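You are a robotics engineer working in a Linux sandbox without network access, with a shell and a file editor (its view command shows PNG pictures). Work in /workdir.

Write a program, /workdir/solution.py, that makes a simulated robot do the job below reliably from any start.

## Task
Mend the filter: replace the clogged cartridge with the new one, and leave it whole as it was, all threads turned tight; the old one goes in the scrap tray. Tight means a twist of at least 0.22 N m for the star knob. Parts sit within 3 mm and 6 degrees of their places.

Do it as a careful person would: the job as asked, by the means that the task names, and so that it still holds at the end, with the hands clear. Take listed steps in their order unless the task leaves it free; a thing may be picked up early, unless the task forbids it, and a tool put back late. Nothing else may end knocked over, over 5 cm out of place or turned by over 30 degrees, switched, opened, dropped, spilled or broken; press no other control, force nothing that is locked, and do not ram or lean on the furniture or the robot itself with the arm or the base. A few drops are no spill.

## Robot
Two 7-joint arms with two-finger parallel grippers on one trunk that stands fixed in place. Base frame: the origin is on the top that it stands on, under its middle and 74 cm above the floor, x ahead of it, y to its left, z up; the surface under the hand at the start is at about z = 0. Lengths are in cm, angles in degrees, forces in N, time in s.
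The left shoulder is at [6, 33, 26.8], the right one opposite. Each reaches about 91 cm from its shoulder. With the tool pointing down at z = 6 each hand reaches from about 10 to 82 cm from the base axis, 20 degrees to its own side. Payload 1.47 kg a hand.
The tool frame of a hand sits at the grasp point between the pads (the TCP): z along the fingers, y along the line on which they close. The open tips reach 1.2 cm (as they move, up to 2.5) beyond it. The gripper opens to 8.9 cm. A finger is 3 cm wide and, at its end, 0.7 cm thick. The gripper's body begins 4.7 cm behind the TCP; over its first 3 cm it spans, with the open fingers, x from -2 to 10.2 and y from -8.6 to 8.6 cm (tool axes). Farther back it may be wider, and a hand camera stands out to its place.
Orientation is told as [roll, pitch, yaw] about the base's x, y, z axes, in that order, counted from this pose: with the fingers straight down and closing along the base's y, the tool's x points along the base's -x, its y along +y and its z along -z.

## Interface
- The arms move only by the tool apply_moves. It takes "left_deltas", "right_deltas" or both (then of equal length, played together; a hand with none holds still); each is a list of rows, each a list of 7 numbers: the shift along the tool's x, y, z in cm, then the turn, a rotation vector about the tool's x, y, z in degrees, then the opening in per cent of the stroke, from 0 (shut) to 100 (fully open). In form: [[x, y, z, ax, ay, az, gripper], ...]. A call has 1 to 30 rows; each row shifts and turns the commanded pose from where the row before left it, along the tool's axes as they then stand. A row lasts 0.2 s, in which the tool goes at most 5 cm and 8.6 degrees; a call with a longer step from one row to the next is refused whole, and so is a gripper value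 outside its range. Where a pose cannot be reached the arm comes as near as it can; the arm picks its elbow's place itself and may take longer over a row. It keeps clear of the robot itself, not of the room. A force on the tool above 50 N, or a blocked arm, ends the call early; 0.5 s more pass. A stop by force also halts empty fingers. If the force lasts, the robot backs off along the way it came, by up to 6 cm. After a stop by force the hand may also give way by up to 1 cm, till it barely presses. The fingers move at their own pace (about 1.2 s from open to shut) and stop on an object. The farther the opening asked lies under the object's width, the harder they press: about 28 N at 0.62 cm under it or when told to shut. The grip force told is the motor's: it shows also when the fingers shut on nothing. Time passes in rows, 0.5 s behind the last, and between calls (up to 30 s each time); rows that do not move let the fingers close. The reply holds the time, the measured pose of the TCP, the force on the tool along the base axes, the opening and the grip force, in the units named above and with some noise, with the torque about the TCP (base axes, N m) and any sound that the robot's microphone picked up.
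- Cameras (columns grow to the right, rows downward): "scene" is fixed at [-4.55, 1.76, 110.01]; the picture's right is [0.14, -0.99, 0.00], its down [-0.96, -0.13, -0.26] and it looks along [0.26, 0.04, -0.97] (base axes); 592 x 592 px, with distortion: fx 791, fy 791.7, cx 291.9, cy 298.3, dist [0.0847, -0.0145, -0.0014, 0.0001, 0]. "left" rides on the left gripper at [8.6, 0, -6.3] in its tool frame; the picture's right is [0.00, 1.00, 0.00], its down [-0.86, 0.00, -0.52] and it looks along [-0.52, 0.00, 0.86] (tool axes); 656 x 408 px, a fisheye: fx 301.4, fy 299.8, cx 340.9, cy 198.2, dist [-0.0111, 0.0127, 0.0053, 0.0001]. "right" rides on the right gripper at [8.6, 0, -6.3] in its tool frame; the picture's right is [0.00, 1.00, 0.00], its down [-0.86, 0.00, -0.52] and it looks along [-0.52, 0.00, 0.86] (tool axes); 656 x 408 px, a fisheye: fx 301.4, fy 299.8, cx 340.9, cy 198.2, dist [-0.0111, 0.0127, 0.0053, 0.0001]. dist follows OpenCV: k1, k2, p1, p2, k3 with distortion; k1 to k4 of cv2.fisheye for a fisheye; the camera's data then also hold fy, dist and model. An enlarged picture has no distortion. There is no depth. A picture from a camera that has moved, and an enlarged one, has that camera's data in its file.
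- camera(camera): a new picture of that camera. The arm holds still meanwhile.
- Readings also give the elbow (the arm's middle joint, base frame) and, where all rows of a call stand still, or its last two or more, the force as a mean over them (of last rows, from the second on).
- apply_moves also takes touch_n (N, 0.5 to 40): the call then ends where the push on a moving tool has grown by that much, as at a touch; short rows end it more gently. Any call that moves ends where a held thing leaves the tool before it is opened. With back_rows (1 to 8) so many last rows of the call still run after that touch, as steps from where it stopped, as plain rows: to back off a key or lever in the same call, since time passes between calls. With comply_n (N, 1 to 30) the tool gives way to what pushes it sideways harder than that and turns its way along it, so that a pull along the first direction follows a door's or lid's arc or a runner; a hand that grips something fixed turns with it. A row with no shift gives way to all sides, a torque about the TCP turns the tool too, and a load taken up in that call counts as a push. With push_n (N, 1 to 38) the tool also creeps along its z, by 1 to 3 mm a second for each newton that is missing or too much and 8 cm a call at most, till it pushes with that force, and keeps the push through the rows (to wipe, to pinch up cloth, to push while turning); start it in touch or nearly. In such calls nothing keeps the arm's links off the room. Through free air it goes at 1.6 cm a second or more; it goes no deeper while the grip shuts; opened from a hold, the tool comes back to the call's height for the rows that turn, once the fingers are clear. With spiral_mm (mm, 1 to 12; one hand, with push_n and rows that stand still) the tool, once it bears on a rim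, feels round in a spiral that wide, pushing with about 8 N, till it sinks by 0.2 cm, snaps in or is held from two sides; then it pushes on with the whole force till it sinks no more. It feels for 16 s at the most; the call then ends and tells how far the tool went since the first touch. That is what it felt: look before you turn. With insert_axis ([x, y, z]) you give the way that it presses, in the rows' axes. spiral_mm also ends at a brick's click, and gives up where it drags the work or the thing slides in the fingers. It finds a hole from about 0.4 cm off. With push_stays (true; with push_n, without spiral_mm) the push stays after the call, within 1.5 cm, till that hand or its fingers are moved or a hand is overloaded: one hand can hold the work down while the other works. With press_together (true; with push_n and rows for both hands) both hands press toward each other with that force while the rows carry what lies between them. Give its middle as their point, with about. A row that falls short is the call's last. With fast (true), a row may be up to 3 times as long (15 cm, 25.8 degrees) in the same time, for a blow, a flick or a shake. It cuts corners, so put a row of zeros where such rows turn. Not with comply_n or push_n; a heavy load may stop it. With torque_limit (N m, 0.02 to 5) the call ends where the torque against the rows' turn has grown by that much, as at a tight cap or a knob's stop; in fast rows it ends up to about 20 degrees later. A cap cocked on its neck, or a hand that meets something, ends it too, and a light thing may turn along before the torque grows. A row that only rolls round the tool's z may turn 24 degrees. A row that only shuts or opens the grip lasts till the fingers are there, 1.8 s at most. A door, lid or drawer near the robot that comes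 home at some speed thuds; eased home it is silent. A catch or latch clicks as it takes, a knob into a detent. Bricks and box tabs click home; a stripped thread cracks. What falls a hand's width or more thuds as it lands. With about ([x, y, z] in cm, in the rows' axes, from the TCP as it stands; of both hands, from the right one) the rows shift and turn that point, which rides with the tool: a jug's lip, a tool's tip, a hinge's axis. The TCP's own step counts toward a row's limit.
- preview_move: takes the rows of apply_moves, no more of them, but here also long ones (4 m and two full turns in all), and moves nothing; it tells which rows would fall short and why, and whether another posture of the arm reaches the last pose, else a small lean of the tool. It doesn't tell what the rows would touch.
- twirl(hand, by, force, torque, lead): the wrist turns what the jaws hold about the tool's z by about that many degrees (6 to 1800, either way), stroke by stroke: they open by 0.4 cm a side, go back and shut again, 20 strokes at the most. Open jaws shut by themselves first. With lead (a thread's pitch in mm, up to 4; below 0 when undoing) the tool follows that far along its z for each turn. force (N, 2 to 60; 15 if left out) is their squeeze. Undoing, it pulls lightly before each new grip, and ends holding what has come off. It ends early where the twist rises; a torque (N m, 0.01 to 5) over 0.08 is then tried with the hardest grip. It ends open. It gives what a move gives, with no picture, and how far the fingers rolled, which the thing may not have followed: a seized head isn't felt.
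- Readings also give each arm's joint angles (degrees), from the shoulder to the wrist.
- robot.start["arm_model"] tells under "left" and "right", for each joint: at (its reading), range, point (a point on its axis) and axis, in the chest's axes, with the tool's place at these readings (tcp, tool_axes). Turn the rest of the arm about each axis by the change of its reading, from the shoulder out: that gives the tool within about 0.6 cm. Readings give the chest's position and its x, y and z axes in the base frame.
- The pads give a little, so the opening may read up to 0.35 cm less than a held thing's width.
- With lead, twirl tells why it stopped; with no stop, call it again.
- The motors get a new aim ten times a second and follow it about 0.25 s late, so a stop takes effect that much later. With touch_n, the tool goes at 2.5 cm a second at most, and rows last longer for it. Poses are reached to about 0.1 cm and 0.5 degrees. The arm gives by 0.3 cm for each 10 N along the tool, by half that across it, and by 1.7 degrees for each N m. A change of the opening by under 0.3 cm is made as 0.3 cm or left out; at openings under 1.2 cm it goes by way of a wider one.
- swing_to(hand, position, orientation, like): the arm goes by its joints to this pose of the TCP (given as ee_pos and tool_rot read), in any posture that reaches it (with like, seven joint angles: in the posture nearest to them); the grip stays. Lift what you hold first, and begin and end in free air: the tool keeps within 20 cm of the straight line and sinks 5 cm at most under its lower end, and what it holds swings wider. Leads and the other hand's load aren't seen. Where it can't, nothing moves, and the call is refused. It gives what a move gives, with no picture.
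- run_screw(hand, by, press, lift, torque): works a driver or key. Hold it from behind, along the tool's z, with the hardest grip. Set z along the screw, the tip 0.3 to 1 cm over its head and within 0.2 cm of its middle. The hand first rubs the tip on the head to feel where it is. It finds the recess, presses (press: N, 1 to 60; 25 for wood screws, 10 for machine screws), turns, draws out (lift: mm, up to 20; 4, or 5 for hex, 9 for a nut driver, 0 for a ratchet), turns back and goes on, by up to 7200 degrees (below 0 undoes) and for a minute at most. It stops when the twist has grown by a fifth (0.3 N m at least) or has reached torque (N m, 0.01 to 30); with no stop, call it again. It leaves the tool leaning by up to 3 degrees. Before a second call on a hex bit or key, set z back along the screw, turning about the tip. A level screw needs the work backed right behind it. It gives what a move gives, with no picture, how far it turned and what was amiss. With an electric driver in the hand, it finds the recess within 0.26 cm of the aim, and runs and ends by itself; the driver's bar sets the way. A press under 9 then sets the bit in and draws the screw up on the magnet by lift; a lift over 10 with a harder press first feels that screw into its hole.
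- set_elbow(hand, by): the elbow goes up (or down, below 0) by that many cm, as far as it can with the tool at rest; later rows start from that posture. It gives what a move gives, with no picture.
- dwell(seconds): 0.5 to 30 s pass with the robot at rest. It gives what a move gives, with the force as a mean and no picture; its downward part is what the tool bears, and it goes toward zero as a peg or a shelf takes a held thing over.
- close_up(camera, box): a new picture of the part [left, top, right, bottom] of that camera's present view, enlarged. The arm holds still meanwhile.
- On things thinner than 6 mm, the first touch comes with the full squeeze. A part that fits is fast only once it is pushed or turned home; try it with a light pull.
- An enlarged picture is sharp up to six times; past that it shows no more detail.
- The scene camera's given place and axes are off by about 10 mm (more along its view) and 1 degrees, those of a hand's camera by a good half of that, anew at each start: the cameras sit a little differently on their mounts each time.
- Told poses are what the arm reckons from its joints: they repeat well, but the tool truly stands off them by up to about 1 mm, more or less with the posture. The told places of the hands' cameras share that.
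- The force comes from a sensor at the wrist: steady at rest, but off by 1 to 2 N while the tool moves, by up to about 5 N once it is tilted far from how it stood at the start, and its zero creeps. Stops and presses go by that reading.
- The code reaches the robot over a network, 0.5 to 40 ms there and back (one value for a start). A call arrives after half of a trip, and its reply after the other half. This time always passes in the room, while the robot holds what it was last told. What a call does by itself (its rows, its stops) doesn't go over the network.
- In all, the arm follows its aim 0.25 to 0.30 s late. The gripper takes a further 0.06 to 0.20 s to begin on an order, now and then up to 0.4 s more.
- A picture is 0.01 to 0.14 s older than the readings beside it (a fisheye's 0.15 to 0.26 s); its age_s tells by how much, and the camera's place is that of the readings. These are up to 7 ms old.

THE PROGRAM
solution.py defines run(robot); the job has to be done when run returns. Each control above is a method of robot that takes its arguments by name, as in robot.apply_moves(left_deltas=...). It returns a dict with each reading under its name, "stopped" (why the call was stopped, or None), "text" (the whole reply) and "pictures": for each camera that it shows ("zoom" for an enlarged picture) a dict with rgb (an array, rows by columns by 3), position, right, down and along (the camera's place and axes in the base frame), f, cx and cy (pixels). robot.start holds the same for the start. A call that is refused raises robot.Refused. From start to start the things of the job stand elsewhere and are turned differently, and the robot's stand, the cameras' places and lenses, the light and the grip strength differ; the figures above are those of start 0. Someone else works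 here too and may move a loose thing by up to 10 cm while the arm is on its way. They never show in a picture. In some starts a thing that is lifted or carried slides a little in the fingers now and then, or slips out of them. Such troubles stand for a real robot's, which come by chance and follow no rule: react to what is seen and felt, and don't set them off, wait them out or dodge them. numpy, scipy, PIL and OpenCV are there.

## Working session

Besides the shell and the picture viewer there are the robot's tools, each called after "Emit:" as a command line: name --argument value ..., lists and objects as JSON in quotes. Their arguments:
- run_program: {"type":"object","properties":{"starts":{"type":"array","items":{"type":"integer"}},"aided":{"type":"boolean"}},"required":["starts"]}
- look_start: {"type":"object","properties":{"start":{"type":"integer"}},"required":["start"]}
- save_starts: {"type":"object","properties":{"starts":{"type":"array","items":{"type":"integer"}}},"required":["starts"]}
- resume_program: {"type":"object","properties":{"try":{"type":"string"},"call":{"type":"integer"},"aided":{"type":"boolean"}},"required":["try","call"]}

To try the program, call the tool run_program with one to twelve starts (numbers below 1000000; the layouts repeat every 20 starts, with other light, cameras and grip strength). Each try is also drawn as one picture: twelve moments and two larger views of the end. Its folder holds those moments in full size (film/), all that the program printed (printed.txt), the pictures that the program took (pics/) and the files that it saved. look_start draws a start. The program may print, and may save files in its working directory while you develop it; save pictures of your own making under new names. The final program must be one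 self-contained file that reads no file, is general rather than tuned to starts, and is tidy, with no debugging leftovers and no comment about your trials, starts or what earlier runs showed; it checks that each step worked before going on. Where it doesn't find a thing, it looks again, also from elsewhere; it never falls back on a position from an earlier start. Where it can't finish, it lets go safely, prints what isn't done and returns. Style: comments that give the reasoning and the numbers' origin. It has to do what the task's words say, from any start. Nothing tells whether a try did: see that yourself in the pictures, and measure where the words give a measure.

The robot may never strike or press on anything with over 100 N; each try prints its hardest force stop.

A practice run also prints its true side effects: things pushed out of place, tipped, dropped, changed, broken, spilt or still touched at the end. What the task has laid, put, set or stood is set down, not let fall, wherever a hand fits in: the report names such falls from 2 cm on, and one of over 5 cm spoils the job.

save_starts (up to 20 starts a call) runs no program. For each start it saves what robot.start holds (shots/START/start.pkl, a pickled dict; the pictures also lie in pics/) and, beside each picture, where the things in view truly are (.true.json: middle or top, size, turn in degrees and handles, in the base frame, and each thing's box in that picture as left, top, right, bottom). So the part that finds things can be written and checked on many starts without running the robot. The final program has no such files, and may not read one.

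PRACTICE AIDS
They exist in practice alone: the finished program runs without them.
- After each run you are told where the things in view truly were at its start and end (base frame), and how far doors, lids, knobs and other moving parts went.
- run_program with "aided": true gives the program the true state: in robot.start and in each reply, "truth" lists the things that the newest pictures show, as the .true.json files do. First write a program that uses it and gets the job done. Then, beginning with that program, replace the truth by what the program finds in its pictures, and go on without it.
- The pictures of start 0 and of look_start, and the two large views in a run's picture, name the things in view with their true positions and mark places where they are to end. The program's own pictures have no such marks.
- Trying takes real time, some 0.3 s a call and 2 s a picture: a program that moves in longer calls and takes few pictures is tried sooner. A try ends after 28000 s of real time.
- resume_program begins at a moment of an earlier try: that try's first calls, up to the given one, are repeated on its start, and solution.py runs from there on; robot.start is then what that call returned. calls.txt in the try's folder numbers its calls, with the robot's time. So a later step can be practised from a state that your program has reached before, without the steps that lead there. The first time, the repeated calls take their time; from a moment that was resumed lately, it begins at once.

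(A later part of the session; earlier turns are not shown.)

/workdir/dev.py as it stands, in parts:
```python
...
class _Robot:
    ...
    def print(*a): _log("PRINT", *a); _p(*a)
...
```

```bash
cd /workdir && cat src/50_job.py
```

```text
# --------------------------------------------------------------------------
# Finding, taking and putting down
# --------------------------------------------------------------------------

@dataclass(eq=False)
class Item:
    """One loose part, with where it last stood."""
    name: str
    kind: Kind
    pose: Pose = None


class Worker:
    """The robot at the bench. One hand works at a time while the other waits aside."""

    def __init__(self, robot):
        self.robot = robot
        self.hands = [Hand(robot, side) for side in ("left", "right")]
        self.hand = None    # the hand at work
        self.load = None    # the item that it holds
        self.held = None    # that item's pose in the tool's axes
        self.bench = Bench()
        self.body = None    # the filter's bolted body; its x runs through the studs
        self.items = []
        self.tray = None    # a place well inside the tray

    # Getting about

    def park(self, hand):
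        """Out to its own side and high up, clear of the bench and the other arm."""
        position = at_height(hand.shoulder + 32 * direction(75 * np.sign(hand.shoulder[1])), 38)
        hand.rise(SURVEY)
        hand.swing(position, tool_down(hand.yaw_for(position, 0)))

    def use(self, hand):
        if self.hand not in (None, hand):
            self.park(self.hand)
        self.hand = hand
        return hand

    def nearest_hand(self, place):
        return min(self.hands, key=lambda hand: apart(hand.shoulder, place))

    def heights(self, without=None):
        return self.bench.heights(self.body, [item for item in self.items if item.pose
                                              and item not in (without, self.load)])

    def go(self, position, tool):
        """Travel to above a place, with the fingers or the load clear of all on the way."""
        hang, reach = (self.held.foot[2], self.load.kind.reach) if self.load else (0, 2)
        tallest = self.bench.tallest(self.heights(), self.hand.position, position, reach + 2)
        self.hand.travel(position, tool, max(CARRY, tallest + hang + 2.5))

    def tools(self, position, yaws, leans, item):
        """The ways that the hand can stand at a place, best first: clear of things,
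        upright, and with the last joint near its middle."""
        hand, heights = self.hand, self.heights(without=item)
        if yaws is None:
            yaws = [hand.yaw_for(position, twist) for twist in spread(140, 20)]
        options = [(20 * self.bench.crowding(heights, position, tool_down(yaw, lean)) + abs(lean) / 3
                    + abs(hand.twist(position, yaw)) / 100, yaw, lean)
                   for yaw, lean in product(yaws, leans) if abs(hand.twist(position, yaw)) < 160]
        for _, yaw, lean in sorted(options):
            if hand.posture(position, tool_down(yaw, lean)) is not None:
                yield tool_down(yaw, lean)

    # Finding

    def confirm(self, item, guess, reach=1.2, rise=0.0):
        """Look closely whether an item stands near a guess; if so, note where exactly."""
        view = self.hand.look_closely(item.kind.box(guess, reach + 0.5))
        pose, score = fit_standing(view, item.kind, guess, reach, rise)
        if score > item.kind.sure:
            item.pose = pose
        return score > item.kind.sure

    def glance(self):
        """A picture, which also adds to what is known of the bench."""
        view = self.hand.look()
        self.bench.survey(view)
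        return view

    def spot(self, item, view, z, rise=0.0):
        """Check the likeliest places in a picture for an item that stands on height z."""
        twins = [other.pose.foot for other in self.items
                 if other is not item and other.kind is item.kind and other.pose]
        places = [place for place in sightings(view, item.kind, z)
                  if all(apart(place, twin) > 2.5 for twin in twins)]
        axes = item.pose.axes if item.pose else np.eye(3)
        return any(self.confirm(item, Pose(place, axes), rise=rise) for place in places[:3])

    def lookouts(self, leads):
        """Pictures from above each lead and then from all over the bench, each from three
        sides. A hand with a load keeps to its own side."""
        sweep = [hand.shoulder + radius * direction(angle * np.sign(hand.shoulder[1]))
                 for hand in self.hands for angle, radius in ((-35, 35), (-20, 55), (25, 45))]
        for lead in [*leads, *sweep]:
            hand = self.hand if self.load else self.use(self.nearest_hand(lead))
            radius = np.clip(apart(lead, hand.shoulder), 25, 58)
            position = at_height(hand.shoulder + radius * direction(hand.bearing(lead)), SURVEY)
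            for twist in (0, 120, -120):
                hand.travel(position, tool_down(hand.yaw_for(position, twist)), SURVEY)
                yield self.glance()

    def search(self, item, leads, z=0.0, rise=0.0):
        if not any(self.spot(item, view, z, rise) for view in self.lookouts(leads)):
            raise Trouble(f"{item.name} is nowhere to be seen")

    def spot_tray(self, view):
        """Note a place in the tray if the picture shows it: in its middle, or toward the
        robot where it stands far off. Half its width is 7.5 cm."""
        room = self.bench.tray_room(view)
        ease = np.max([hand.ease(self.bench.plan.places) for hand in self.hands], axis=0)
        if room.max() < 5:
            return False
        score = np.where(room > 4.4, room + np.minimum(ease, 2), -np.inf)
        self.tray = at_height(self.bench.plan.places.reshape(-1, 2)[score.argmax()], TRAY_FLOOR)
        return True

    def search_tray(self, leads):
        if not any(self.spot_tray(view) for view in self.lookouts(leads)):
            raise Trouble("the scrap tray is nowhere to be seen")

    # Taking

    def take_hold(self, item):
        """Note that the shut fingers hold an item that was at its pose."""
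        self.load, self.hand.load_width = item, item.kind.width
        self.held = item.pose.seen_from(self.hand.position, self.hand.tool)

    def let_go(self):
        """Open round the load and go up to where the camera sees it well."""
        hand, item = self.hand, self.load
        item.pose = Pose(self.load_pose().foot, turned(UP * heading(self.load_pose().axes[:, 0])))
        self.load = hand.load_width = None
        hand.grip(item.kind.width + SPARE)
        hand.rise(hand.position[2] + HOVER)

    def load_pose(self):
        return self.held.carried_by(self.hand.position, self.hand.tool)

    def check_load(self):
        """Measure how the load sits in the fingers now, since it may have slid."""
        hand, kind = self.hand, self.load.kind
        guess = self.load_pose()
        lower = Pose(guess.foot + 2 * hand.tool[:, 2], guess.axes)
        view = hand.look_closely(np.r_[kind.box(guess, 0.8), kind.box(lower, 0.8)])
        pose, score = fit_held(view, kind, guess, hand.tool)
        if score > kind.sure:
            self.held = pose.seen_from(hand.position, hand.tool)
        return score > kind.sure

    def pick(self, item, hand=None, yaw=None):
        """Take an item from where it stands, looking at it afresh on the way down."""
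        kind = item.kind
        for attempt in range(6):
            hand = self.use(hand or self.nearest_hand(item.pose.foot))
            spin, z = heading(item.pose.axes[:, 0]), item.pose.foot[2]
            yaws = [yaw] if yaw is not None else [spin, spin + 180] if kind is COVER else None
            grasp = item.pose(UP * kind.hold)
            tool = next(self.tools(grasp, yaws, (0, -15, 15, 30), item), None)
            if tool is None:
                raise Trouble(f"{item.name} is out of reach")
            self.go(grasp + UP * HOVER, tool)
            hand.grip(kind.width + SPARE)
            hand.feel_down(grasp[2] + HOVER, BRISK)
            if not self.confirm(item, item.pose):
                self.search(item, [item.pose.foot])
                hand = yaw = None
                continue
            hand.settle(item.pose(UP * (kind.hold + HOVER)), tool)
            if not hand.feel_down(grasp[2], BRISK) and self.confirm(item, item.pose, reach=0.6):
                hand.settle(item.pose(UP * kind.hold), tool)
                hand.grip(0)
                if abs(hand.gap - kind.width) < 0.3:
                    self.take_hold(item)
                    hand.move(hand.aim + UP * 3, step=0.5)
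                    return
                hand.grip(kind.width + SPARE)
            hand.rise(grasp[2] + HOVER)
        raise Trouble(f"{item.name} cannot be gripped")

    # Putting down

    def upright_lean(self):
        """The lean of the tool at which the load stands upright."""
        x, _, z = self.held.axes[:, 2]
        return np.degrees(np.arctan2(x, -z))

    def tool_for(self, place, yaw):
        """The tool pose that stands the load's foot on a place. For the cover, yaw is that
        of its ears."""
        lean = self.upright_lean()
        if self.load.kind is COVER:
            yaw = yaw - wrap(heading(tool_down(0, lean) @ self.held.axes[:, 0]), 180)
        tool = tool_down(yaw, lean)
        return place - tool @ self.held.foot, tool

    def lower(self, place, yaw, clear):
        """Line the load up over a place with its foot at the height clear, and lower it till
        it touches. Tells how far above the place it came to rest."""
        hand = self.hand
        hand.settle(*self.tool_for(at_height(place, clear), yaw))
        touched = hand.feel_down(self.tool_for(place, yaw)[0][2] - 0.5, GENTLE)
        self.check_load()
        return self.load_pose().foot[2] - place[2] if touched else np.inf

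    def approach(self, place, yaw, clear):
        """Carry the load over a place, and bring its foot down near the height clear."""
        self.go(*self.tool_for(at_height(place, clear), yaw))
        self.check_load()
        self.hand.move(*self.tool_for(at_height(place, self.load_pose().foot[2]), yaw), step=1.0)
        self.hand.feel_down(self.tool_for(at_height(place, clear), yaw)[0][2], BRISK)

    def free_yaw(self, place):
        """The yaw at which the hand has most room to stand its load on a place."""
        position = place + UP * self.load.kind.hold
        tool = next(self.tools(position, None, [self.upright_lean()], self.load), None)
        if tool is None:
            raise Trouble(f"there is no way to put {self.load.name} down")
        return yaw_of(tool)

    def stand(self, place, yaw):
        """Stand the load on a level place that it is over, and see that it stands there."""
        item = self.load
        self.check_load()
        if abs(self.lower(place, yaw, place[2] + 2)) > 0.5:
            return False
        self.let_go()
        if not self.confirm(item, Pose(at_height(item.pose.foot, place[2]), item.pose.axes)):
            self.search(item, [place])
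        return True

    def set_aside(self, hands=()):
        """Stand the load on bare bench near the filter, where these hands reach it too. The
        hand sweeps a circle of 13 cm; more room than that is of no use."""
        places, refused = self.bench.plan.places, []
        for _ in range(4):
            heights = self.heights()
            score = (np.minimum(self.bench.room(heights > FILTER_TOP) - 15, 0)
                     + np.minimum(self.bench.room(heights > 0) - 7 - self.load.kind.reach / 2, 0)
                     - 0.1 * apart(places, self.body.foot))
            for hand in (self.hand, *hands):
                score += 3 * np.minimum(hand.ease(places) - 6, 0)
            for centre, radius in [((0, 0), 22), *((hand.shoulder, 26) for hand in self.hands), *refused]:
                score += 3 * np.minimum(apart(places, centre) - radius, 0)
            place = at_height(places.reshape(-1, 2)[score.argmax()], 0)
            yaw = self.free_yaw(place)
            self.go(*self.tool_for(place, yaw))
            view, near = self.glance(), apart(places, place) < 4.5
            foreign = view.from_above(view.colours["pale"] + view.colours["red"], self.bench.plan, 0)
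            if foreign[near].mean() < 0.1:
                self.approach(place, yaw, 3)
                if self.stand(place, yaw):
                    return
            refused.append((place, 8))
        raise Trouble(f"there is no free place for {self.load.name}")

    def bring(self, item, put):
        """Have put set an item in its place, taking the item up anew where it has slipped
        out, or where put found it badly held and set it aside."""
        for _ in range(6):
            try:
                if self.load is not item:
                    self.pick(item)
                if put():
                    return
            except Slipped:
                self.load = None
                fell_from = self.hand.position
                self.hand.grip(STROKE)
                self.search(item, [fell_from])
        raise Trouble(f"{item.name} will not go in its place")


# --------------------------------------------------------------------------
# The job
# --------------------------------------------------------------------------

class Mender(Worker):
    """The steps of the leaflet."""

    def __init__(self, robot):
        super().__init__(robot)
        self.cover = Item("the cover", COVER)
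        self.old = Item("the clogged cartridge", OLD)
        self.new = Item("the new cartridge", NEW)
        self.knobs = {end: Item("a star knob", KNOB) for end in (-1, 1)}
        self.items = [self.cover, self.old, self.new, *self.knobs.values()]
        self.bodies = {}  # the filter's body as each hand reckons it

    def steps(self):
        return [("find the filter, the new cartridge and the tray", self.look_round),
                ("take the first knob off", lambda: self.take_knob_off(-1)),
                ("take the second knob off", lambda: self.take_knob_off(1)),
                ("take the cover off", self.take_cover_off),
                ("put the clogged cartridge in the tray", self.scrap_old),
                ("seat the new cartridge", self.seat_new),
                ("put the cover on", self.put_cover_on),
                ("screw the first knob on", lambda: self.screw_knob_on(1)),
                ("screw the second knob on", lambda: self.screw_knob_on(-1)),
                ("check that both knobs are tight", self.check_knobs)]

    # Where the filter is

    def on_filter(self, end, z):
        """A point on the filter's axis (end 0) or on a stud's, as the working hand reckons."""
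        return self.bodies.get(self.hand, self.body)([end * STUD, 0, z])

    def filter_yaw(self):
        """The yaw at which the fingers close across the line of the studs."""
        along = heading(self.bodies.get(self.hand, self.body).axes[:, 0])
        return min((along, along + 180), key=lambda yaw: abs(self.hand.twist(self.body.foot, yaw)))

    def look_round(self):
        leads = sightings(View(self.robot.start["pictures"]["scene"]), COVER, COVER_SEAT)[:1]
        for hand in self.hands:
            self.park(hand)
        scene = View(self.robot.camera(camera="scene")["pictures"]["scene"])
        # The scene camera is off by up to 3 cm, so it only tells where to look.
        self.search(self.cover, sightings(scene, COVER, COVER_SEAT)[:1] + leads, COVER_SEAT, rise=1.5)
        self.body = Pose(at_height(self.cover.pose.foot, 0), self.cover.pose.axes)
        first = self.hand
        for hand in sorted(self.hands, key=lambda hand: hand is not first):
            if hand is first or hand.ease(self.body.foot) > STUD:
                self.use(hand)
                self.calibrate()
                self.survey()
        self.cover.pose = Pose(self.on_filter(0, COVER_SEAT), self.body.axes)
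        if not self.new.pose:
            self.search(self.new, sightings(scene, NEW, 0)[:2])
        if self.tray is None:
            self.search_tray([])

    def survey(self):
        """From over the filter, look all round for bare bench, the tray and the new cartridge."""
        hand, position = self.hand, self.on_filter(0, SURVEY)
        for twist in (-135, -45, 45, 135):
            hand.travel(position, tool_down(hand.yaw_for(position, twist)), SURVEY)
            view = self.glance()
            self.spot_tray(view)
            if not self.new.pose:
                self.spot(self.new, view, 0)

    def calibrate(self):
        """Find how the camera sits on its hand, and where the filter is, from the knobs as
        they show from several sides and heights. The camera's told place is off by up to
        1.5 cm, and the parts have to meet within about 1 mm."""
        hand, marks = self.hand, []

        def body_at(values):
            return Pose([*values[6:8], 0], turned(UP * values[8]))

        def misses(values):
            rows = []
            for picture, end, pixel in marks:
                view, top = View(picture, values[:6]), body_at(values)([end * STUD, 0, FILTER_TOP])
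                rows.append((view.project(top) - pixel) * np.linalg.norm(top - view.position) / picture["f"])
            return np.array(rows)

        first = np.r_[hand.mount, self.body.foot[:2], heading(self.body.axes[:, 0])]
        doubt = np.array([1, 1, 1, 0.7, 0.7, 0.7, 3, 3, 5])
        values = first
        for shift in (0, 25):
            stations = [(0, 27, 20), (0, 20, 125), (0, 24, -40), (0, 20, -135), (-1, 19, None), (1, 19, None)]
            for over, z, twist in stations:
                position = self.on_filter(over, z + shift / 10)
                yaw = self.filter_yaw() if twist is None else hand.yaw_for(position, twist + shift)
                hand.travel(position, tool_down(yaw), SURVEY if not marks else position[2])
                hand.move(position)
                guesses = {end: Pose(self.on_filter(end, KNOB_SEAT)) for end in ([over] if over else [-1, 1])}
                view = hand.look_closely(np.concatenate([KNOB.box(guess, 1.8) for guess in guesses.values()]))
                for end, guess in guesses.items():
                    pose, score = fit_standing(view, KNOB, guess, reach=1.8, rise=2)
                    if score > 0.6:
                        marks.append((view.picture, end, view.project(pose(UP * KNOB.height))))
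                values = least_squares(lambda v: np.r_[misses(v).ravel() / 0.02, (v - first) / doubt],
                                       values, loss="soft_l1", x_scale=doubt).x
                hand.mount, self.bodies[hand] = values[:6], body_at(values)
            if len(marks) >= 8 and np.quantile(np.abs(misses(values)), 0.85) < 0.06:
                self.body = self.bodies[hand]
                return
        raise Trouble("the filter's knobs cannot be measured")

    def filter_hand(self, other_place=None):
        """Of the hands that reach the filter, the nearest to it or to another place."""
        place = self.body.foot if other_place is None else other_place
        return min(self.bodies, key=lambda hand: apart(hand.shoulder, place))

    # Taking apart

    def straddle_knob(self, end):
        """Bring the open fingers round a knob that is on its stud."""
        hand, knob = self.use(self.filter_hand()), self.knobs[end]
        tool, hover = tool_down(self.filter_yaw()), self.on_filter(end, KNOB_SEAT + KNOB.hold + HOVER)
        self.go(hover, tool)
        hand.grip(KNOB.width + 1.6)
        hand.settle(hover, tool)
        if not self.confirm(knob, Pose(self.on_filter(end, KNOB_SEAT)), reach=0.3, rise=1):
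            raise Trouble("a knob is not on its stud")
        grasp = self.on_filter(end, knob.pose.foot[2] + KNOB.hold)
        if hand.feel_down(grasp[2], BRISK):
            raise Trouble("something is in the way of the fingers at a knob")
        hand.settle(grasp, tool)

    def unscrew(self, end):
        """The thread is six turns long, and one call makes two or three."""
        self.straddle_knob(end)
        hand, knob = self.hand, self.knobs[end]
        if not any("come off" in hand.twirl(-1800, torque=0.8) for _ in range(6)):
            raise Trouble("a knob does not come off")
        knob.pose = Pose(hand.position - UP * KNOB.hold)
        self.take_hold(knob)

    def take_knob_off(self, end):
        self.unscrew(end)
        self.bring(self.knobs[end], lambda: self.set_aside() or True)

    def take_cover_off(self):
        self.use(self.filter_hand())
        self.cover.pose = Pose(self.on_filter(0, COVER_SEAT), turned(UP * self.filter_yaw()))
        self.pick(self.cover, self.hand, self.filter_yaw())
        self.bring(self.cover, lambda: self.set_aside() or True)

    def scrap_old(self):
        self.use(self.filter_hand(self.tray))
        self.old.pose = Pose(self.on_filter(0, CARTRIDGE_SEAT))
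        self.pick(self.old, self.hand, self.filter_yaw())
        self.bring(self.old, self.put_in_tray)

    def put_in_tray(self):
        """The tray may have been moved, so it is looked at twice on the way down."""
        def room_at(view, place):
            return self.bench.under(self.bench.tray_room(view), place[None])[0]

        place = self.tray
        yaw = self.free_yaw(place)
        self.go(*self.tool_for(place, yaw))
        view = self.glance()
        if not self.spot_tray(view):
            self.search_tray([place])
        if apart(place, self.tray) > 3:
            return False
        place = self.tray
        self.approach(place, yaw, TRAY_RIM + 3)
        if room_at(self.glance(), place) < 3 or not self.stand(place, yaw):
            return False
        self.hand.rise(CARRY)
        return room_at(self.glance(), self.old.pose.foot) > OLD.reach

    # Putting together

    def well_held(self):
        """Whether the load sits square enough in the fingers to be fitted."""
        kind = self.load.kind
        off_centre = abs(self.held(UP * kind.hold)[0])
        return (abs(self.upright_lean()) < (2.5 if kind is KNOB else 6)
                and off_centre < (0.15 if kind is KNOB else 0.8)
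                and self.held.foot[2] - kind.hold < (0.7 if kind is KNOB else 1.3))

    def fit_load(self, end, seat, clear):
        """Lower the load onto the filter till its foot is at the height seat. It is lined up
        at the height clear. One that is badly held is set aside, to be taken anew."""
        hand, near = self.hand, self.filter_hand()
        if hand in self.bodies and abs(self.upright_lean()) < 6:
            place, yaw = self.on_filter(end, seat), self.filter_yaw()
            self.approach(place, yaw, clear)
            for attempt in range(4):
                if not (self.check_load() and self.well_held()):
                    break
                short = self.lower(place, yaw, clear)
                if 0.25 < short < np.inf and attempt:
                    hand.follow([(hand.aim, hand.aim_tool)], still=2, push_n=8, spiral_mm=3)
                    self.check_load()
                    short = self.load_pose().foot[2] - seat
                if abs(short) < 0.25:
                    return True
                hand.rise(self.tool_for(at_height(place, clear), yaw)[0][2])
        self.set_aside([near])
        return False

    def fit_part(self, item, seat, clear):
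        if not self.fit_load(0, seat, clear):
            return False
        self.let_go()
        place = self.on_filter(0, seat)
        if not self.confirm(item, Pose(place, item.pose.axes), reach=0.3, rise=1):
            self.search(item, [place])
        return np.linalg.norm(item.pose.foot - place) < 0.3

    def seat_new(self):
        self.bring(self.new, lambda: self.fit_part(self.new, CARTRIDGE_SEAT, CARTRIDGE_SEAT + 3.5))

    def put_cover_on(self):
        self.bring(self.cover, lambda: self.fit_part(self.cover, COVER_SEAT, CARTRIDGE_SEAT + NEW.height + 1.5))

    def tighten(self):
        return any("torque asked for" in self.hand.twirl(1800, TIGHT) for _ in range(6))

    def knob_is_home(self, end):
        self.hand.rise(KNOB_SEAT + KNOB.hold + HOVER)
        knob, place = self.knobs[end], self.on_filter(end, KNOB_SEAT)
        return (self.confirm(knob, Pose(place), reach=0.3, rise=1)
                and np.linalg.norm(knob.pose.foot - place) < 0.25)

    def screw_knob_on(self, end):
        def put():
            if not self.fit_load(end, THREAD_START, STUD_TOP + 1.5):
                return False
            self.load = None
            if self.tighten() and self.knob_is_home(end):
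                return True
            self.unscrew(end)
            return False

        self.bring(self.knobs[end], put)

    def check_knobs(self):
        """Drawing one ear down can slacken the other, so the first knob is tried again."""
        self.straddle_knob(1)
        if not (self.tighten() and self.knob_is_home(1)):
            raise Trouble("a knob does not get tight")

    def stand_back(self):
        """Leave nothing in the hand, and the hand clear of the bench."""
        if self.load:
            with suppress(Trouble, Slipped, self.robot.Refused):
                self.set_aside()
        if self.hand:
            with suppress(Trouble, Slipped, self.robot.Refused):
                self.park(self.hand)


def run(robot):
    mender = Mender(robot)
    steps = mender.steps()
    try:
        while steps:
            steps[0][1]()
            steps.pop(0)
    except (Trouble, robot.Refused) as trouble:
        print(f"Stopped: {trouble}. Not done: " + "; ".join(name for name, _ in steps) + ".")
    mender.stand_back()
```

```bash
cd /workdir && cat dev.py build.sh mkres.py lg ev dl.py t4.py t5.py d1.py; ls runs | awk -F_ '{print $1}' | sort | uniq -c
```

```text
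# ---- development logging (not part of the final program)
import functools, time as _time, traceback, pickle as _pk
_LOG = open("log.txt", "a")
_S = {"d": 0, "t": 0, "n": 0, "truth": None}
def _f(x):
    if isinstance(x, np.ndarray): return str(np.round(x, 2).tolist()) if x.size <= 4 else (f"tool({yaw_of(x):.0f})" if x.shape == (3, 3) else "arr")
    if isinstance(x, Pose): return f"P{np.round(x.foot, 2).tolist()} tilt {min(x.tilt,180-x.tilt):.1f} spin {heading(x.axes[:, 0]):.1f}"
    if isinstance(x, Item): return x.name.split()[1]
    if isinstance(x, Kind): return x.colour
    if isinstance(x, Hand): return x.side
    if isinstance(x, (float, np.floating)): return f"{x:.2f}"
    if isinstance(x, (list, tuple)): return "(" + ", ".join(map(_f, x[:4])) + ")"
    if isinstance(x, (View,)) or callable(x): return "."
    return str(x)[:150]
def _log(*a): _LOG.write(f"{_S['t']:6.1f} #{_S['n']:<3d} p{_S.get('p',2):<3d} " + " " * _S["d"] + " ".join(map(str, a)) + "\n"); _LOG.flush()
def _wrap(f, name, skip, enter=True):
    @functools.wraps(f)
    def g(*a, **k):
        s = name + "(" + ", ".join([_f(x) for x in a[skip:]] + [f"{n}={_f(v)}" for n, v in k.items()]) + ")"
        if enter: _log(s)
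        _S["d"] += 1
        try: r = f(*a, **k)
        except BaseException as e:
            _S["d"] -= 1; _log("!!", name, type(e).__name__, e); raise
        _S["d"] -= 1
        extra = ""
        if name == "check_load": extra = "held " + _f(a[0].held) + f" lean {a[0].upright_lean():.1f} gap {a[0].hand.gap}"
        if name == "calibrate": extra = _f(a[0].body) + " " + str(a[0].hand.mount.round(2))
        if name == "spot_tray": extra = _f(a[0].tray)
        if name in ("feel_down", "twirl", "swing"): extra = _f(a[0].position) + f" gap {a[0].gap} rolled {a[0].reply.get('fingers rolled','')}"
        if r is not None or extra or not enter: _log(name if enter else s, "->", _f(r), extra)
        return r
    return g
for _c, _ns, _e in ((Worker, "park search search_tray pick lower stand set_aside let_go", True), (Worker, "check_load spot_tray", False),
                (Mender, "calibrate survey unscrew take_cover_off scrap_old put_in_tray fit_load fit_part seat_new put_cover_on screw_knob_on check_knobs", True),
                (Mender, "well_held knob_is_home", False), (Hand, "swing twirl feel_down", False)):
    for _n in _ns.split():
        if hasattr(_c, _n): setattr(_c, _n, _wrap(getattr(_c, _n), _n, 1, _e))
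for _n in ("fit_standing", "fit_held"):
    globals()[_n] = _wrap(globals()[_n], _n, 1 if _n == "fit_standing" else 9, False)
def _dump(m):
    P = lambda p: p and (p.foot, p.axes)
    _pk.dump(dict(mount={h.side: h.mount for h in m.hands}, bodies={h.side: P(b) for h, b in m.bodies.items()}, bare=m.bench.bare, red=m.bench.red,
                  arm=m.robot.start['arm_model'], tray=m.tray, items=[P(i.pose) for i in m.items], hand=m.hand and m.hand.side,
                  lens={h.side: ({k: v for k, v in h.lens.items() if k != "rgb"}, h.lens_tool) for h in m.hands}), open(f"state_{_S['n']}.pkl", "wb"))
def _dumping(f):
    def g(self, *a, **k):
        _dump(self); return f(self, *a, **k)
    return g
for _n in ("search", "pick", "unscrew", "fit_load"): setattr(Mender, _n, _dumping(getattr(Mender, _n)))
class _Robot:
    def __init__(s, r): s.r = r; s.start = r.start; s.Refused = r.Refused
    def __getattr__(s, n):
        def g(**k):
            _S["n"] += 1
            r = getattr(s.r, n)(**k); _S["t"] = r.get("time", _S["t"])
            if n in ("camera", "close_up"): _S["p"] = _S.get("p", 2) + 1
            if n == "set_elbow": _log("elbow", r[k["hand"] + "_joint angles"])
            st = r.get("stopped")
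            if st and "as much as was asked" not in st and n != "twirl": _log("STOP", n, st[:300])
            for l in r["text"].split("\n"):
                if any(w in l for w in ("sound", "heard", "thud", "click", "crack")) : _log("SOUND", l[:200])
            return r
        return g
_run = run
def run(robot):
    global print
    _p = print
    def print(*a): _log("PRINT", *a); _p(*a)
    try: _run(_Robot(robot))
    except Exception:
        _log(traceback.format_exc()); raise
    _log("END cpu", _time.process_time())
#!/bin/bash
cd /workdir; cat src/*.py > solution.py; [ "$1" = final ] || cat dev.py >> solution.py
python -c "exec(open('solution.py').read().replace('open(\"log.txt\", \"a\")','None'))" && wc -l solution.py
"""mkres.py RUN CALL body.py -> solution.py for a resume: rebuilds the Mender's state."""
import sys,glob,re,base64,pickle,zlib,os
for f in sorted(glob.glob('/workdir/src/*.py')): exec(open(f).read())
from dv import *
run_,call,body=sys.argv[1],int(sys.argv[2]),sys.argv[3]
S=[f for f in glob.glob(f'runs/{run_}/state_*.pkl') if int(f.split('_')[-1][:-4])<=call]
if S: st=pickle.load(open(max(S,key=lambda f:int(f.split('_')[-1][:-4])),'rb'))
else:
    L=open(f'runs/{run_}/log.txt').read().split('\n'); st={'mount':{},'bodies':{},'items':[None]*5,'hand':None}
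    pics=sorted(glob.glob(f'runs/{run_}/pics/*.png')); b=Bench()
    for l in L:
        m=re.search(r'p(\d+) +calibrate -> None P\[(.*?)\] tilt 0.0 spin (\S+) \[(.*)\]',l)
        if m:
            side=[p for p in pics[int(m[1]):] if 'zoom' not in p][0].split('_')[-1][:-4]
            st['mount'][side]=np.array(m[4].split(),float); st['bodies'][side]=(eval(m[2]),turned(UP*float(m[3])))
        m=re.search(r'spot_tray.*True (\[.*\])',l)
        if m: st['tray']=np.array(eval(m[1]))
    for p in [p for p in pics[4:40] if 'zoom' not in p][:9]: b.survey(View(load_pic(p),st['mount'][p.split('_')[-1][:-4]]))
    st['bare'],st['red']=b.bare,b.red
blob=base64.b64encode(zlib.compress(pickle.dumps(st))).decode()
src=''.join(open(f).read() for f in sorted(glob.glob('src/*.py')))+open('dev.py').read()
src+=f'''
import base64,zlib
def _run(robot):
    st=_pk.loads(zlib.decompress(base64.b64decode("{blob}")))
    _S["n"]={call}
    lens=_pk.loads(zlib.decompress(base64.b64decode(_LENS)))
    robot.start=dict(robot.start); robot.start["pictures"]={{s:lens[s][0] for s in lens}}
    if "arm_model" not in robot.start: robot.start["arm_model"]=_pk.loads(zlib.decompress(base64.b64decode(_ARM)))
    m=Mender(robot); H={{h.side:h for h in m.hands}}
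    for s,h in H.items():
        h.lens,h.lens_tool=lens[s]
        h.lens["rgb"]=np.zeros((408,656,3),np.uint8)
        if s in st["mount"]: h.mount=st["mount"][s]
        if s in st["bodies"]: m.body=m.bodies[h]=Pose(*st["bodies"][s])
    m.bench.bare,m.bench.red,m.tray=st["bare"],st["red"],st["tray"]
    for it,p in zip(m.items,st["items"]): it.pose=p and Pose(*p)
    m.hand=H.get(st["hand"])
    body(m,H,robot)
'''
lens={}
s0=pickle.load(open(f'shots/{int(run_.split("start")[1])%20}/start.pkl','rb'))
if 'lens' in st: lens=st['lens']
else:
    class R: start=s0
    for s in('left','right'):
        h=Hand(R,s); lens[s]=({k:v for k,v in h.lens.items() if k!='rgb'},h.lens_tool)
src+='_ARM="'+base64.b64encode(zlib.compress(pickle.dumps(st.get('arm',s0['arm_model'])))).decode()+'"\n'
src+='_LENS="'+base64.b64encode(zlib.compress(pickle.dumps(lens))).decode()+'"\n'+open(body).read()
open('solution.py','w').write(src)
#!/bin/bash
# compact log view: lg RUN_DIR
sed 's/fit_standing(\([a-z]*\), P[^)]*)/fs \1/; s/tilt 0.0 //g; s/feel_down/fd/; s/ rolled $//; s/fit_held() -> (P[^)]*, \([0-9.]*\))/fh \1/; s/ -> None//; s/   */  /g' /workdir/runs/$1/log.txt | cut -c1-${2:-170}
#!/bin/bash
# events of a run number
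for d in /workdir/runs/$1_start*; do r=$(basename $d); echo "== $r $(tail -1 $d/log.txt | cut -c1-60)"; /workdir/lg $r ${2:-150} | grep -E "STOP|SOUND|PRINT|search\(|search_tray\(|well_held\(\) -> False|check_load\(\) -> False|fit_load -> False|fit_part -> False|stand -> False|knob_is_home.*False|Traceback|!! (swing|pick|fd)" | grep -v "search(cover, (.*2.40, rise" | head -${3:-14}; done
import glob,time
for f in sorted(glob.glob('/workdir/src/[0-3]*.py')): exec(open(f).read())
from dv import *
from mk import mont
def overlay(view,shape,pose,gamma=0.6,im=None,col=(0,0,255),r=20):
    if im is None: im=(255*(view.rgb/255.)**gamma).astype(np.uint8)[...,::-1].copy()
    _,px,n=shape.outline(view,pose)
    for p in px: cv2.circle(im,(int(round(p[0]*16)),int(round(p[1]*16))),r,col,-1,cv2.LINE_AA,4)
    return im
KINDS={'a star knob':KNOB,'the cover':COVER,'the clogged cartridge':OLD,'the new cartridge':NEW}
NAMES={'a star knob':'star knob','the cover':'filter cover','the clogged cartridge':'clogged cartridge','the new cartridge':'cartridge'}
def drops():
    for s in (0,2,3,6,8,13):
        D=pickle.load(open(f'/workdir/runs/021_start{s}/data.pkl','rb'))
        for i,d in enumerate(D):
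            c=[x for x in d['truth'] or [] if x['name']==NAMES[d['item']] and 'centre' in x and apart(x['centre'],d['near'])<3]
            if d['near'][2]>-5 and c:
                d['true']=min(c,key=lambda x:apart(x['centre'],d['near'])); d['tag']=f'{s}:{i}'
                yield d,View(d['pic'],d['mount']),KINDS[d['item']]
from dl import *
import sys,dl
L=[]; rng=np.random.default_rng(0)
for d,v,k in drops():
    if d['kind'] not in sys.argv[1] or (len(sys.argv)>2 and sys.argv[2] not in d['item']): continue
    t=time.time(); c=np.array(d['true']['centre'])
    reach=3.4 if k is COVER else 1.2
    p,sc=fit_fallen(v,k,c+np.r_[rng.uniform(-.6,.6,2),0],[0],reach)
    mid=p(UP*k.height/2)
    print(d['tag'],d['item'][4:14],'score %.2f fill %.2f'%(sc,FILL if 0 else dl.FILL),'tilt %.0f/%d'%(p.tilt,d['true']['tilt']),'err',(mid-c).round(2),'low %.2f'%k.shape.span(p)[0],'t %.1f'%(time.time()-t))
    im=cv2.resize(overlay(v,k.shape,p,r=36),(330,330),interpolation=cv2.INTER_AREA); cv2.putText(im,d['tag']+' %.2f'%sc,(4,16),0,0.6,(0,255,255),1); L.append(im)
mont(L[:36],'v/a.png',6)
from dl import *
import sys,re
def rep(tag,v,k,c,z=0):
    S=sorted(sightings(v,k,z),key=lambda s:-s[1])
    def off(p):
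        s=p-v.position; return apart(p+s*(c[2]-p[2])/s[2],c)
    hit=[(i,round(float(s),2),round(float(off(p)),1)) for i,(p,s) in enumerate(S) if off(p)<(4.5 if k is COVER else 3)]
    return tag+' '+str(hit[:1])+' '+str([round(float(s),2) for p,s in S[:3] if off(p)>3])
o=[]
for d,v,k in drops():
    if d['kind']!='wide': continue
    c=np.array(d['true']['centre']); px=v.project(c)
    if not v.shows(px,8): continue
    o.append(rep(d['tag']+d['item'][4:8]+str(d['true']['tilt']),v,k,c))
for i in range(0,len(o),3): print(' | '.join(o[i:i+3]))
for r in sorted(glob.glob('runs/01[24]_start*')):
    T=truth(int(r.split('start')[1])); P=[p for p in sorted(glob.glob(r+'/pics/*.png')) if 'zoom' not in p][3:9]; o=[]
    for i,p in enumerate(P):
        v=View(load_pic(p))
        k,n,z=(COVER,'filter cover',2.4) if i<2 else (NEW,'cartridge',0)
        if n not in T: continue
        c=at_height(T[n]['centre'],z+k.top[0])
        if v.shows(v.project(c),8): o.append(rep(p[-9:-7],v,k,c,z))
    print(r[5:],' | '.join(o))

def _run(robot):
    m=Mender(robot); m.look_round()
    rng=np.random.default_rng(int(abs(m.body.foot[0]*1000+m.body.foot[1]*77)))
    data=[]; names={m.cover:'filter cover',m.old:'clogged cartridge',m.new:'cartridge',m.knobs[1]:'star knob',m.knobs[-1]:'star knob'}
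    def rec(view,it,kind):
        data.append(dict(pic=view.picture,mount=m.hand.mount,item=it.name,kind=kind,truth=m.hand.reply.get('truth'),near=np.array(where),tool=m.hand.tool,tcp=m.hand.position,body=(m.body.foot,m.body.axes)))
    def drop(it,k):
        nonlocal where
        h=m.hand; sg=np.sign(h.shoulder[1])
        place=at_height(h.shoulder+[30,42,36,48,30][k]*direction(sg*[70,55,35,15,5][k]),0)
        m.go(*m.tool_for(place,h.yaw_for(place,0)))
        lean=rng.uniform(-12,12)
        h.move(at_height(h.aim,rng.uniform(12,21)+(6 if it.kind is COVER else 0)),tool_down(yaw_of(h.tool),lean))
        m.load=h.load_width=None; h.opening=100; it.pose=None
        h.move(h.aim+direction(rng.uniform(0,360))*12,step=rng.uniform(1,2.5)); h.grip(STROKE)
        h.read(robot.dwell(seconds=3),trust=1)
        where=place
        for j,view in enumerate(m.lookouts([place])):
            robot.dwell(seconds=0.5)
            r=robot.apply_moves(**{m.hand.side+'_deltas':[[0,0,0,0,0,0,m.hand.opening]]}); m.hand.reply=r
            c=[x for x in r.get('truth',[]) if x['name']==names[it] and 'centre' in x and x['centre'][2]<9 and all(apart(x['centre'],q)>1 for q in old)]
            if c:
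                x=min(c,key=lambda x:apart(x['centre'],place)); where=np.array(x['centre']); _log('FELL',it.name,x)
            rec(view,it,'wide')
            s=it.kind.reach+3
            rec(m.hand.look_closely(where+np.array(list(product((-s,s),(-s,s),(-2,2))))),it,'zoom')
            if j==2: break
        old.append(where)
        h=m.hand
        if h.ease(where)>0 and apart(where,m.body.foot)>12:
            for tw in(-60,60):
                h.travel(where+UP*(12 if it.kind is COVER else 8),tool_down(h.yaw_for(where,tw)),CARRY); h.move(where+UP*(12 if it.kind is COVER else 8))
                s=it.kind.reach+1.5
                rec(h.look_closely(where+np.array(list(product((-s,s),(-s,s),(-2,2))))),it,'near')
        _pk.dump(data,open('data.pkl','wb'))
    where=None; old=[]
    def safe(f):
        try: f()
        except Slipped: m.load=None; m.hand.grip(STROKE); _log('slipped')
    safe(lambda:(m.unscrew(-1),drop(m.knobs[-1],0)))
    safe(lambda:(m.unscrew(1),drop(m.knobs[1],1)))
    m.use(m.filter_hand())
    m.cover.pose = Pose(m.on_filter(0, COVER_SEAT), turned(UP * m.filter_yaw()))
    safe(lambda:(m.pick(m.cover,m.hand,m.filter_yaw()),drop(m.cover,2)))
    m.use(m.filter_hand()); m.old.pose = Pose(m.on_filter(0, CARTRIDGE_SEAT))
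    safe(lambda:(m.pick(m.old,m.hand,m.filter_yaw()),drop(m.old,0)))
    safe(lambda:(m.pick(m.new),drop(m.new,1)))
      1 002
      1 003
      1 004
      1 005
      1 006
      1 007
      1 008
      1 009
      1 010
      6 011
     10 012
      4 013
     12 014
      1 015
      1 016
      1 017
      1 018
      1 019
      1 020
      6 021
      1 022
```

View /workdir/start0/pics/000_scene.png

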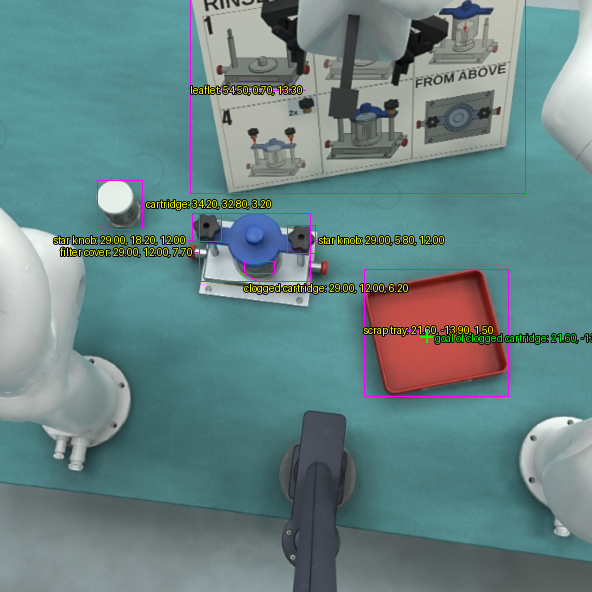

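```bash
cd /workdir && ls v | head -80; ls runs/002_start0 runs/002_start0/pics | head -40; cat dv.py mk.py; for r in 013_start17 014_start4 014_start7 014_start9; do echo == $r; ./lg $r 140 | grep -n -E -B6 -A3 "Slipped" | head -24; done
```

```text
a.png
b.png
m0.png
m1.png
m2.png
m3.png
runs/002_start0:
calls.txt
film
film.png
pics
printed.txt
solution.py

runs/002_start0/pics:
000_left.json
000_left.png
000_right.json
000_right.png
000_scene.json
000_scene.png
004_left.json
004_left.png
006_left.json
006_left.png
007_zoom.json
007_zoom.png
009_left.json
009_left.png
010_zoom.json
010_zoom.png
012_left.json
012_left.png
014_left.json
014_left.png
017_zoom.json
017_zoom.png
018_zoom.json
018_zoom.png
019_zoom.json
019_zoom.png
020_zoom.json
020_zoom.png
021_zoom.json
021_zoom.png
022_zoom.json
import numpy as np, cv2, pickle, json, glob, os
def load_pic(path):
    path=path.replace('.png','')
    d=json.load(open(path+'.json')); d['rgb']=cv2.imread(path+'.png')[...,::-1].copy(); return d
def truth(s):
    T={}
    for c in ['scene','left','right']:
        for t in json.load(open(f'/workdir/shots/{s%20}/pics/000_{c}.true.json'))['things']:
            if 'centre' in t and t['name']!='star knob': T[t['name']]=t
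    return T
def proj(p,P):
    P=np.atleast_2d(P); v=(P-p['position'])@np.array([p['right'],p['down'],p['along']]).T
    m=p.get('model'); k=p.get('dist')
    if m=='fisheye':
        r=np.hypot(v[:,0],v[:,1])+1e-9; t=np.arctan2(r,v[:,2]); s=t*(1+k[0]*t**2+k[1]*t**4+k[2]*t**6+k[3]*t**8)/r
        x,y=v[:,0]*s,v[:,1]*s
    else:
        x,y=v[:,0]/v[:,2],v[:,1]/v[:,2]
        if m: r2=x*x+y*y; s=1+k[0]*r2+k[1]*r2*r2; x,y=x*s,y*s
    return np.c_[p['cx']+p['f']*x,p['cy']+p.get('fy',p['f'])*y]
import sys,cv2,numpy as np
def mont(files,out,cols=2,h=None):
    ims=[cv2.imread(f) if isinstance(f,str) else f for f in files]
    if h: ims=[cv2.resize(i,(int(i.shape[1]*h/i.shape[0]),h),interpolation=cv2.INTER_AREA) for i in ims]
    H=max(i.shape[0] for i in ims);W=max(i.shape[1] for i in ims)
    rows=(len(ims)+cols-1)//cols
    M=np.zeros((rows*H,cols*W,3),np.uint8)
    for k,i in enumerate(ims):
        i=i.copy()
        if isinstance(files[k],str): cv2.putText(i,files[k].split('/')[-1][:-4],(4,14),0,0.5,(0,255,255),1)
        M[k//cols*H:k//cols*H+i.shape[0],k%cols*W:k%cols*W+i.shape[1]]=i
    cv2.imwrite(out,M)
if __name__=='__main__':
    mont(sys.argv[3:],sys.argv[1],int(sys.argv[2]))
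== 013_start17
77- 648.8 #154  twirl(-1800, torque=0.80) -> it has come off its thread and is still held [23.97, -9.29, 15.66] gap 3.4 rolled -720.0
78- 648.8 #154 set_aside()
79- 661.3 #158  swing([25.02, 14.99, 23.0], tool(-112)) [25.04, 15.02, 23.08] gap 3.4
80- 664.4 #163  fh 0.80 
81- 664.4 #163  check_load() -> True held P[0.13, -0.1, 3.69] tilt 0.5 spin -119.3 lean 0.3 gap 3.4
82- 671.5 #165  STOP apply_moves stopped in row 29 (right hand): the held thing left the tool; the commanded pose is now the measured one
83: 671.5 #165  !! fd Slipped 
84: 671.5 #165 !! set_aside Slipped 
85- 674.3 #167 search(star, ([25.13, 14.88, 9.03]))
86- 674.3 #167  park(right)
87- 680.9 #169  swing([14.29, -63.92, 38.0], tool(105)) [14.27, -63.93, 37.97] gap 8.88
== 014_start4
56- 276.4 #113 p27  twirl(-1800, torque=0.80) ->  [29.02, 5.78, 13.74] gap 5.04 rolled -960.0
57- 340.4 #114 p27  twirl(-1800, torque=0.80) ->  [29.04, 5.77, 14.01] gap 5.04 rolled -720.0
58- 387.1 #115 p27  twirl(-1800, torque=0.80) -> it has come off its thread and is still held [29.05, 5.74, 14.68] gap 3.37 rolled -540.0
59- 387.1 #115 p27  set_aside()
60- 394.6 #117 p27  STOP apply_moves stopped in row 27 (left hand): the held thing left the tool; the commanded pose is now the measured one
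61- 394.6 #117 p27  SOUND heard: thud
62: 394.6 #117 p27  !! set_aside Slipped 
63- 397.4 #119 p27  search(star, ([32.75, -3.07, 22.97]))
64- 397.4 #119 p27  park(left)
65- 402.3 #121 p27  swing([14.27, 63.89, 38.0], tool(-105)) [14.31, 63.91, 38.03] gap 8.87
== 014_start7
83- 609.8 #152 p33  set_aside()
84- 622.4 #156 p33  elbow [40.3, 21.9, 7.6, 88.2, -3.1, 70.5, 2.1]
85- 625.4 #161 p35  fh 0.89 
86- 625.4 #161 p35  check_load() -> True held P[-0.05, -0.04, 3.05] tilt 0.5 spin -179.9 lean 0.4 gap 3.35
87- 634.6 #164 p35  fd(6.05, 0.50) -> False [46.09, -9.11, 6.05] gap 3.27
88- 634.6 #164 p35  stand([46.0, -9.0, 0.0], 133.62)
89: 635.6 #165 p35  !! check_load Slipped 
90: 635.6 #165 p35  !! stand Slipped 
91: 635.6 #165 p35  !! set_aside Slipped 
92- 638.3 #167 p35  search(star, ([46.08, -9.1, 6.02]))
93- 638.3 #167 p35  park(left)
94- 644.7 #169 p35  swing([14.27, 63.9, 38.0], tool(-105)) [14.22, 63.88, 37.97] gap 8.88
== 014_start9
173- 839.8 #312 p61  fs blue -> (P[36.99, 47.96, 0.0] spin -154.4, 0.89) 
174- 847.6 #317 p61  fd(10.80, 0.50) -> False [36.9, 47.96, 10.76] gap 4.88
175- 848.6 #319 p62  fs blue -> (P[36.98, 48.0, 0.0] spin -154.4, 0.79) 
176- 855.8 #325 p62  fit_part(cover, 2.40, 10.90)
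177- 855.8 #325 p62  fit_load(0, 2.40, 10.90)
178- 857.2 #326 p62  STOP apply_moves stopped in row 5 (left hand): the held thing left the tool; the commanded pose is now the measured one
179: 857.2 #326 p62  !! fit_load Slipped 
180: 857.2 #326 p62  !! fit_part Slipped 
181- 859.9 #328 p62  search(cover, ([37.01, 47.94, 21.65]))
182- 887.4 #341 p65  elbow [3.4, -28.2, 24.0, 122.5, 11.3, 83.5, -11.3]
183- 889.5 #345 p67  fs blue -> (P[42.3, 34.43, 0.0] spin -70.6, 0.25) 
```

```bash
cd /workdir && ls runs/002_start0/pics/*.png runs/003_start*/pics/*.png | xargs -n1 basename | tr '\n' ' '; python mk.py v/a.png 2 runs/002_start0/pics/007_zoom.png runs/002_start0/pics/010_zoom.png; python -c "
import cv2; print(cv2.imread('/workdir/v/a.png').shape)"
```

```text
000_left.png 000_right.png 000_scene.png 004_left.png 006_left.png 007_zoom.png 009_left.png 010_zoom.png 012_left.png 014_left.png 017_zoom.png 018_zoom.png 019_zoom.png 020_zoom.png 021_zoom.png 022_zoom.png 000_left.png 000_right.png 000_scene.png 003_right.png 006_right.png 007_zoom.png 009_right.png 013_right.png 016_right.png 019_right.png (656, 1312, 3)
```

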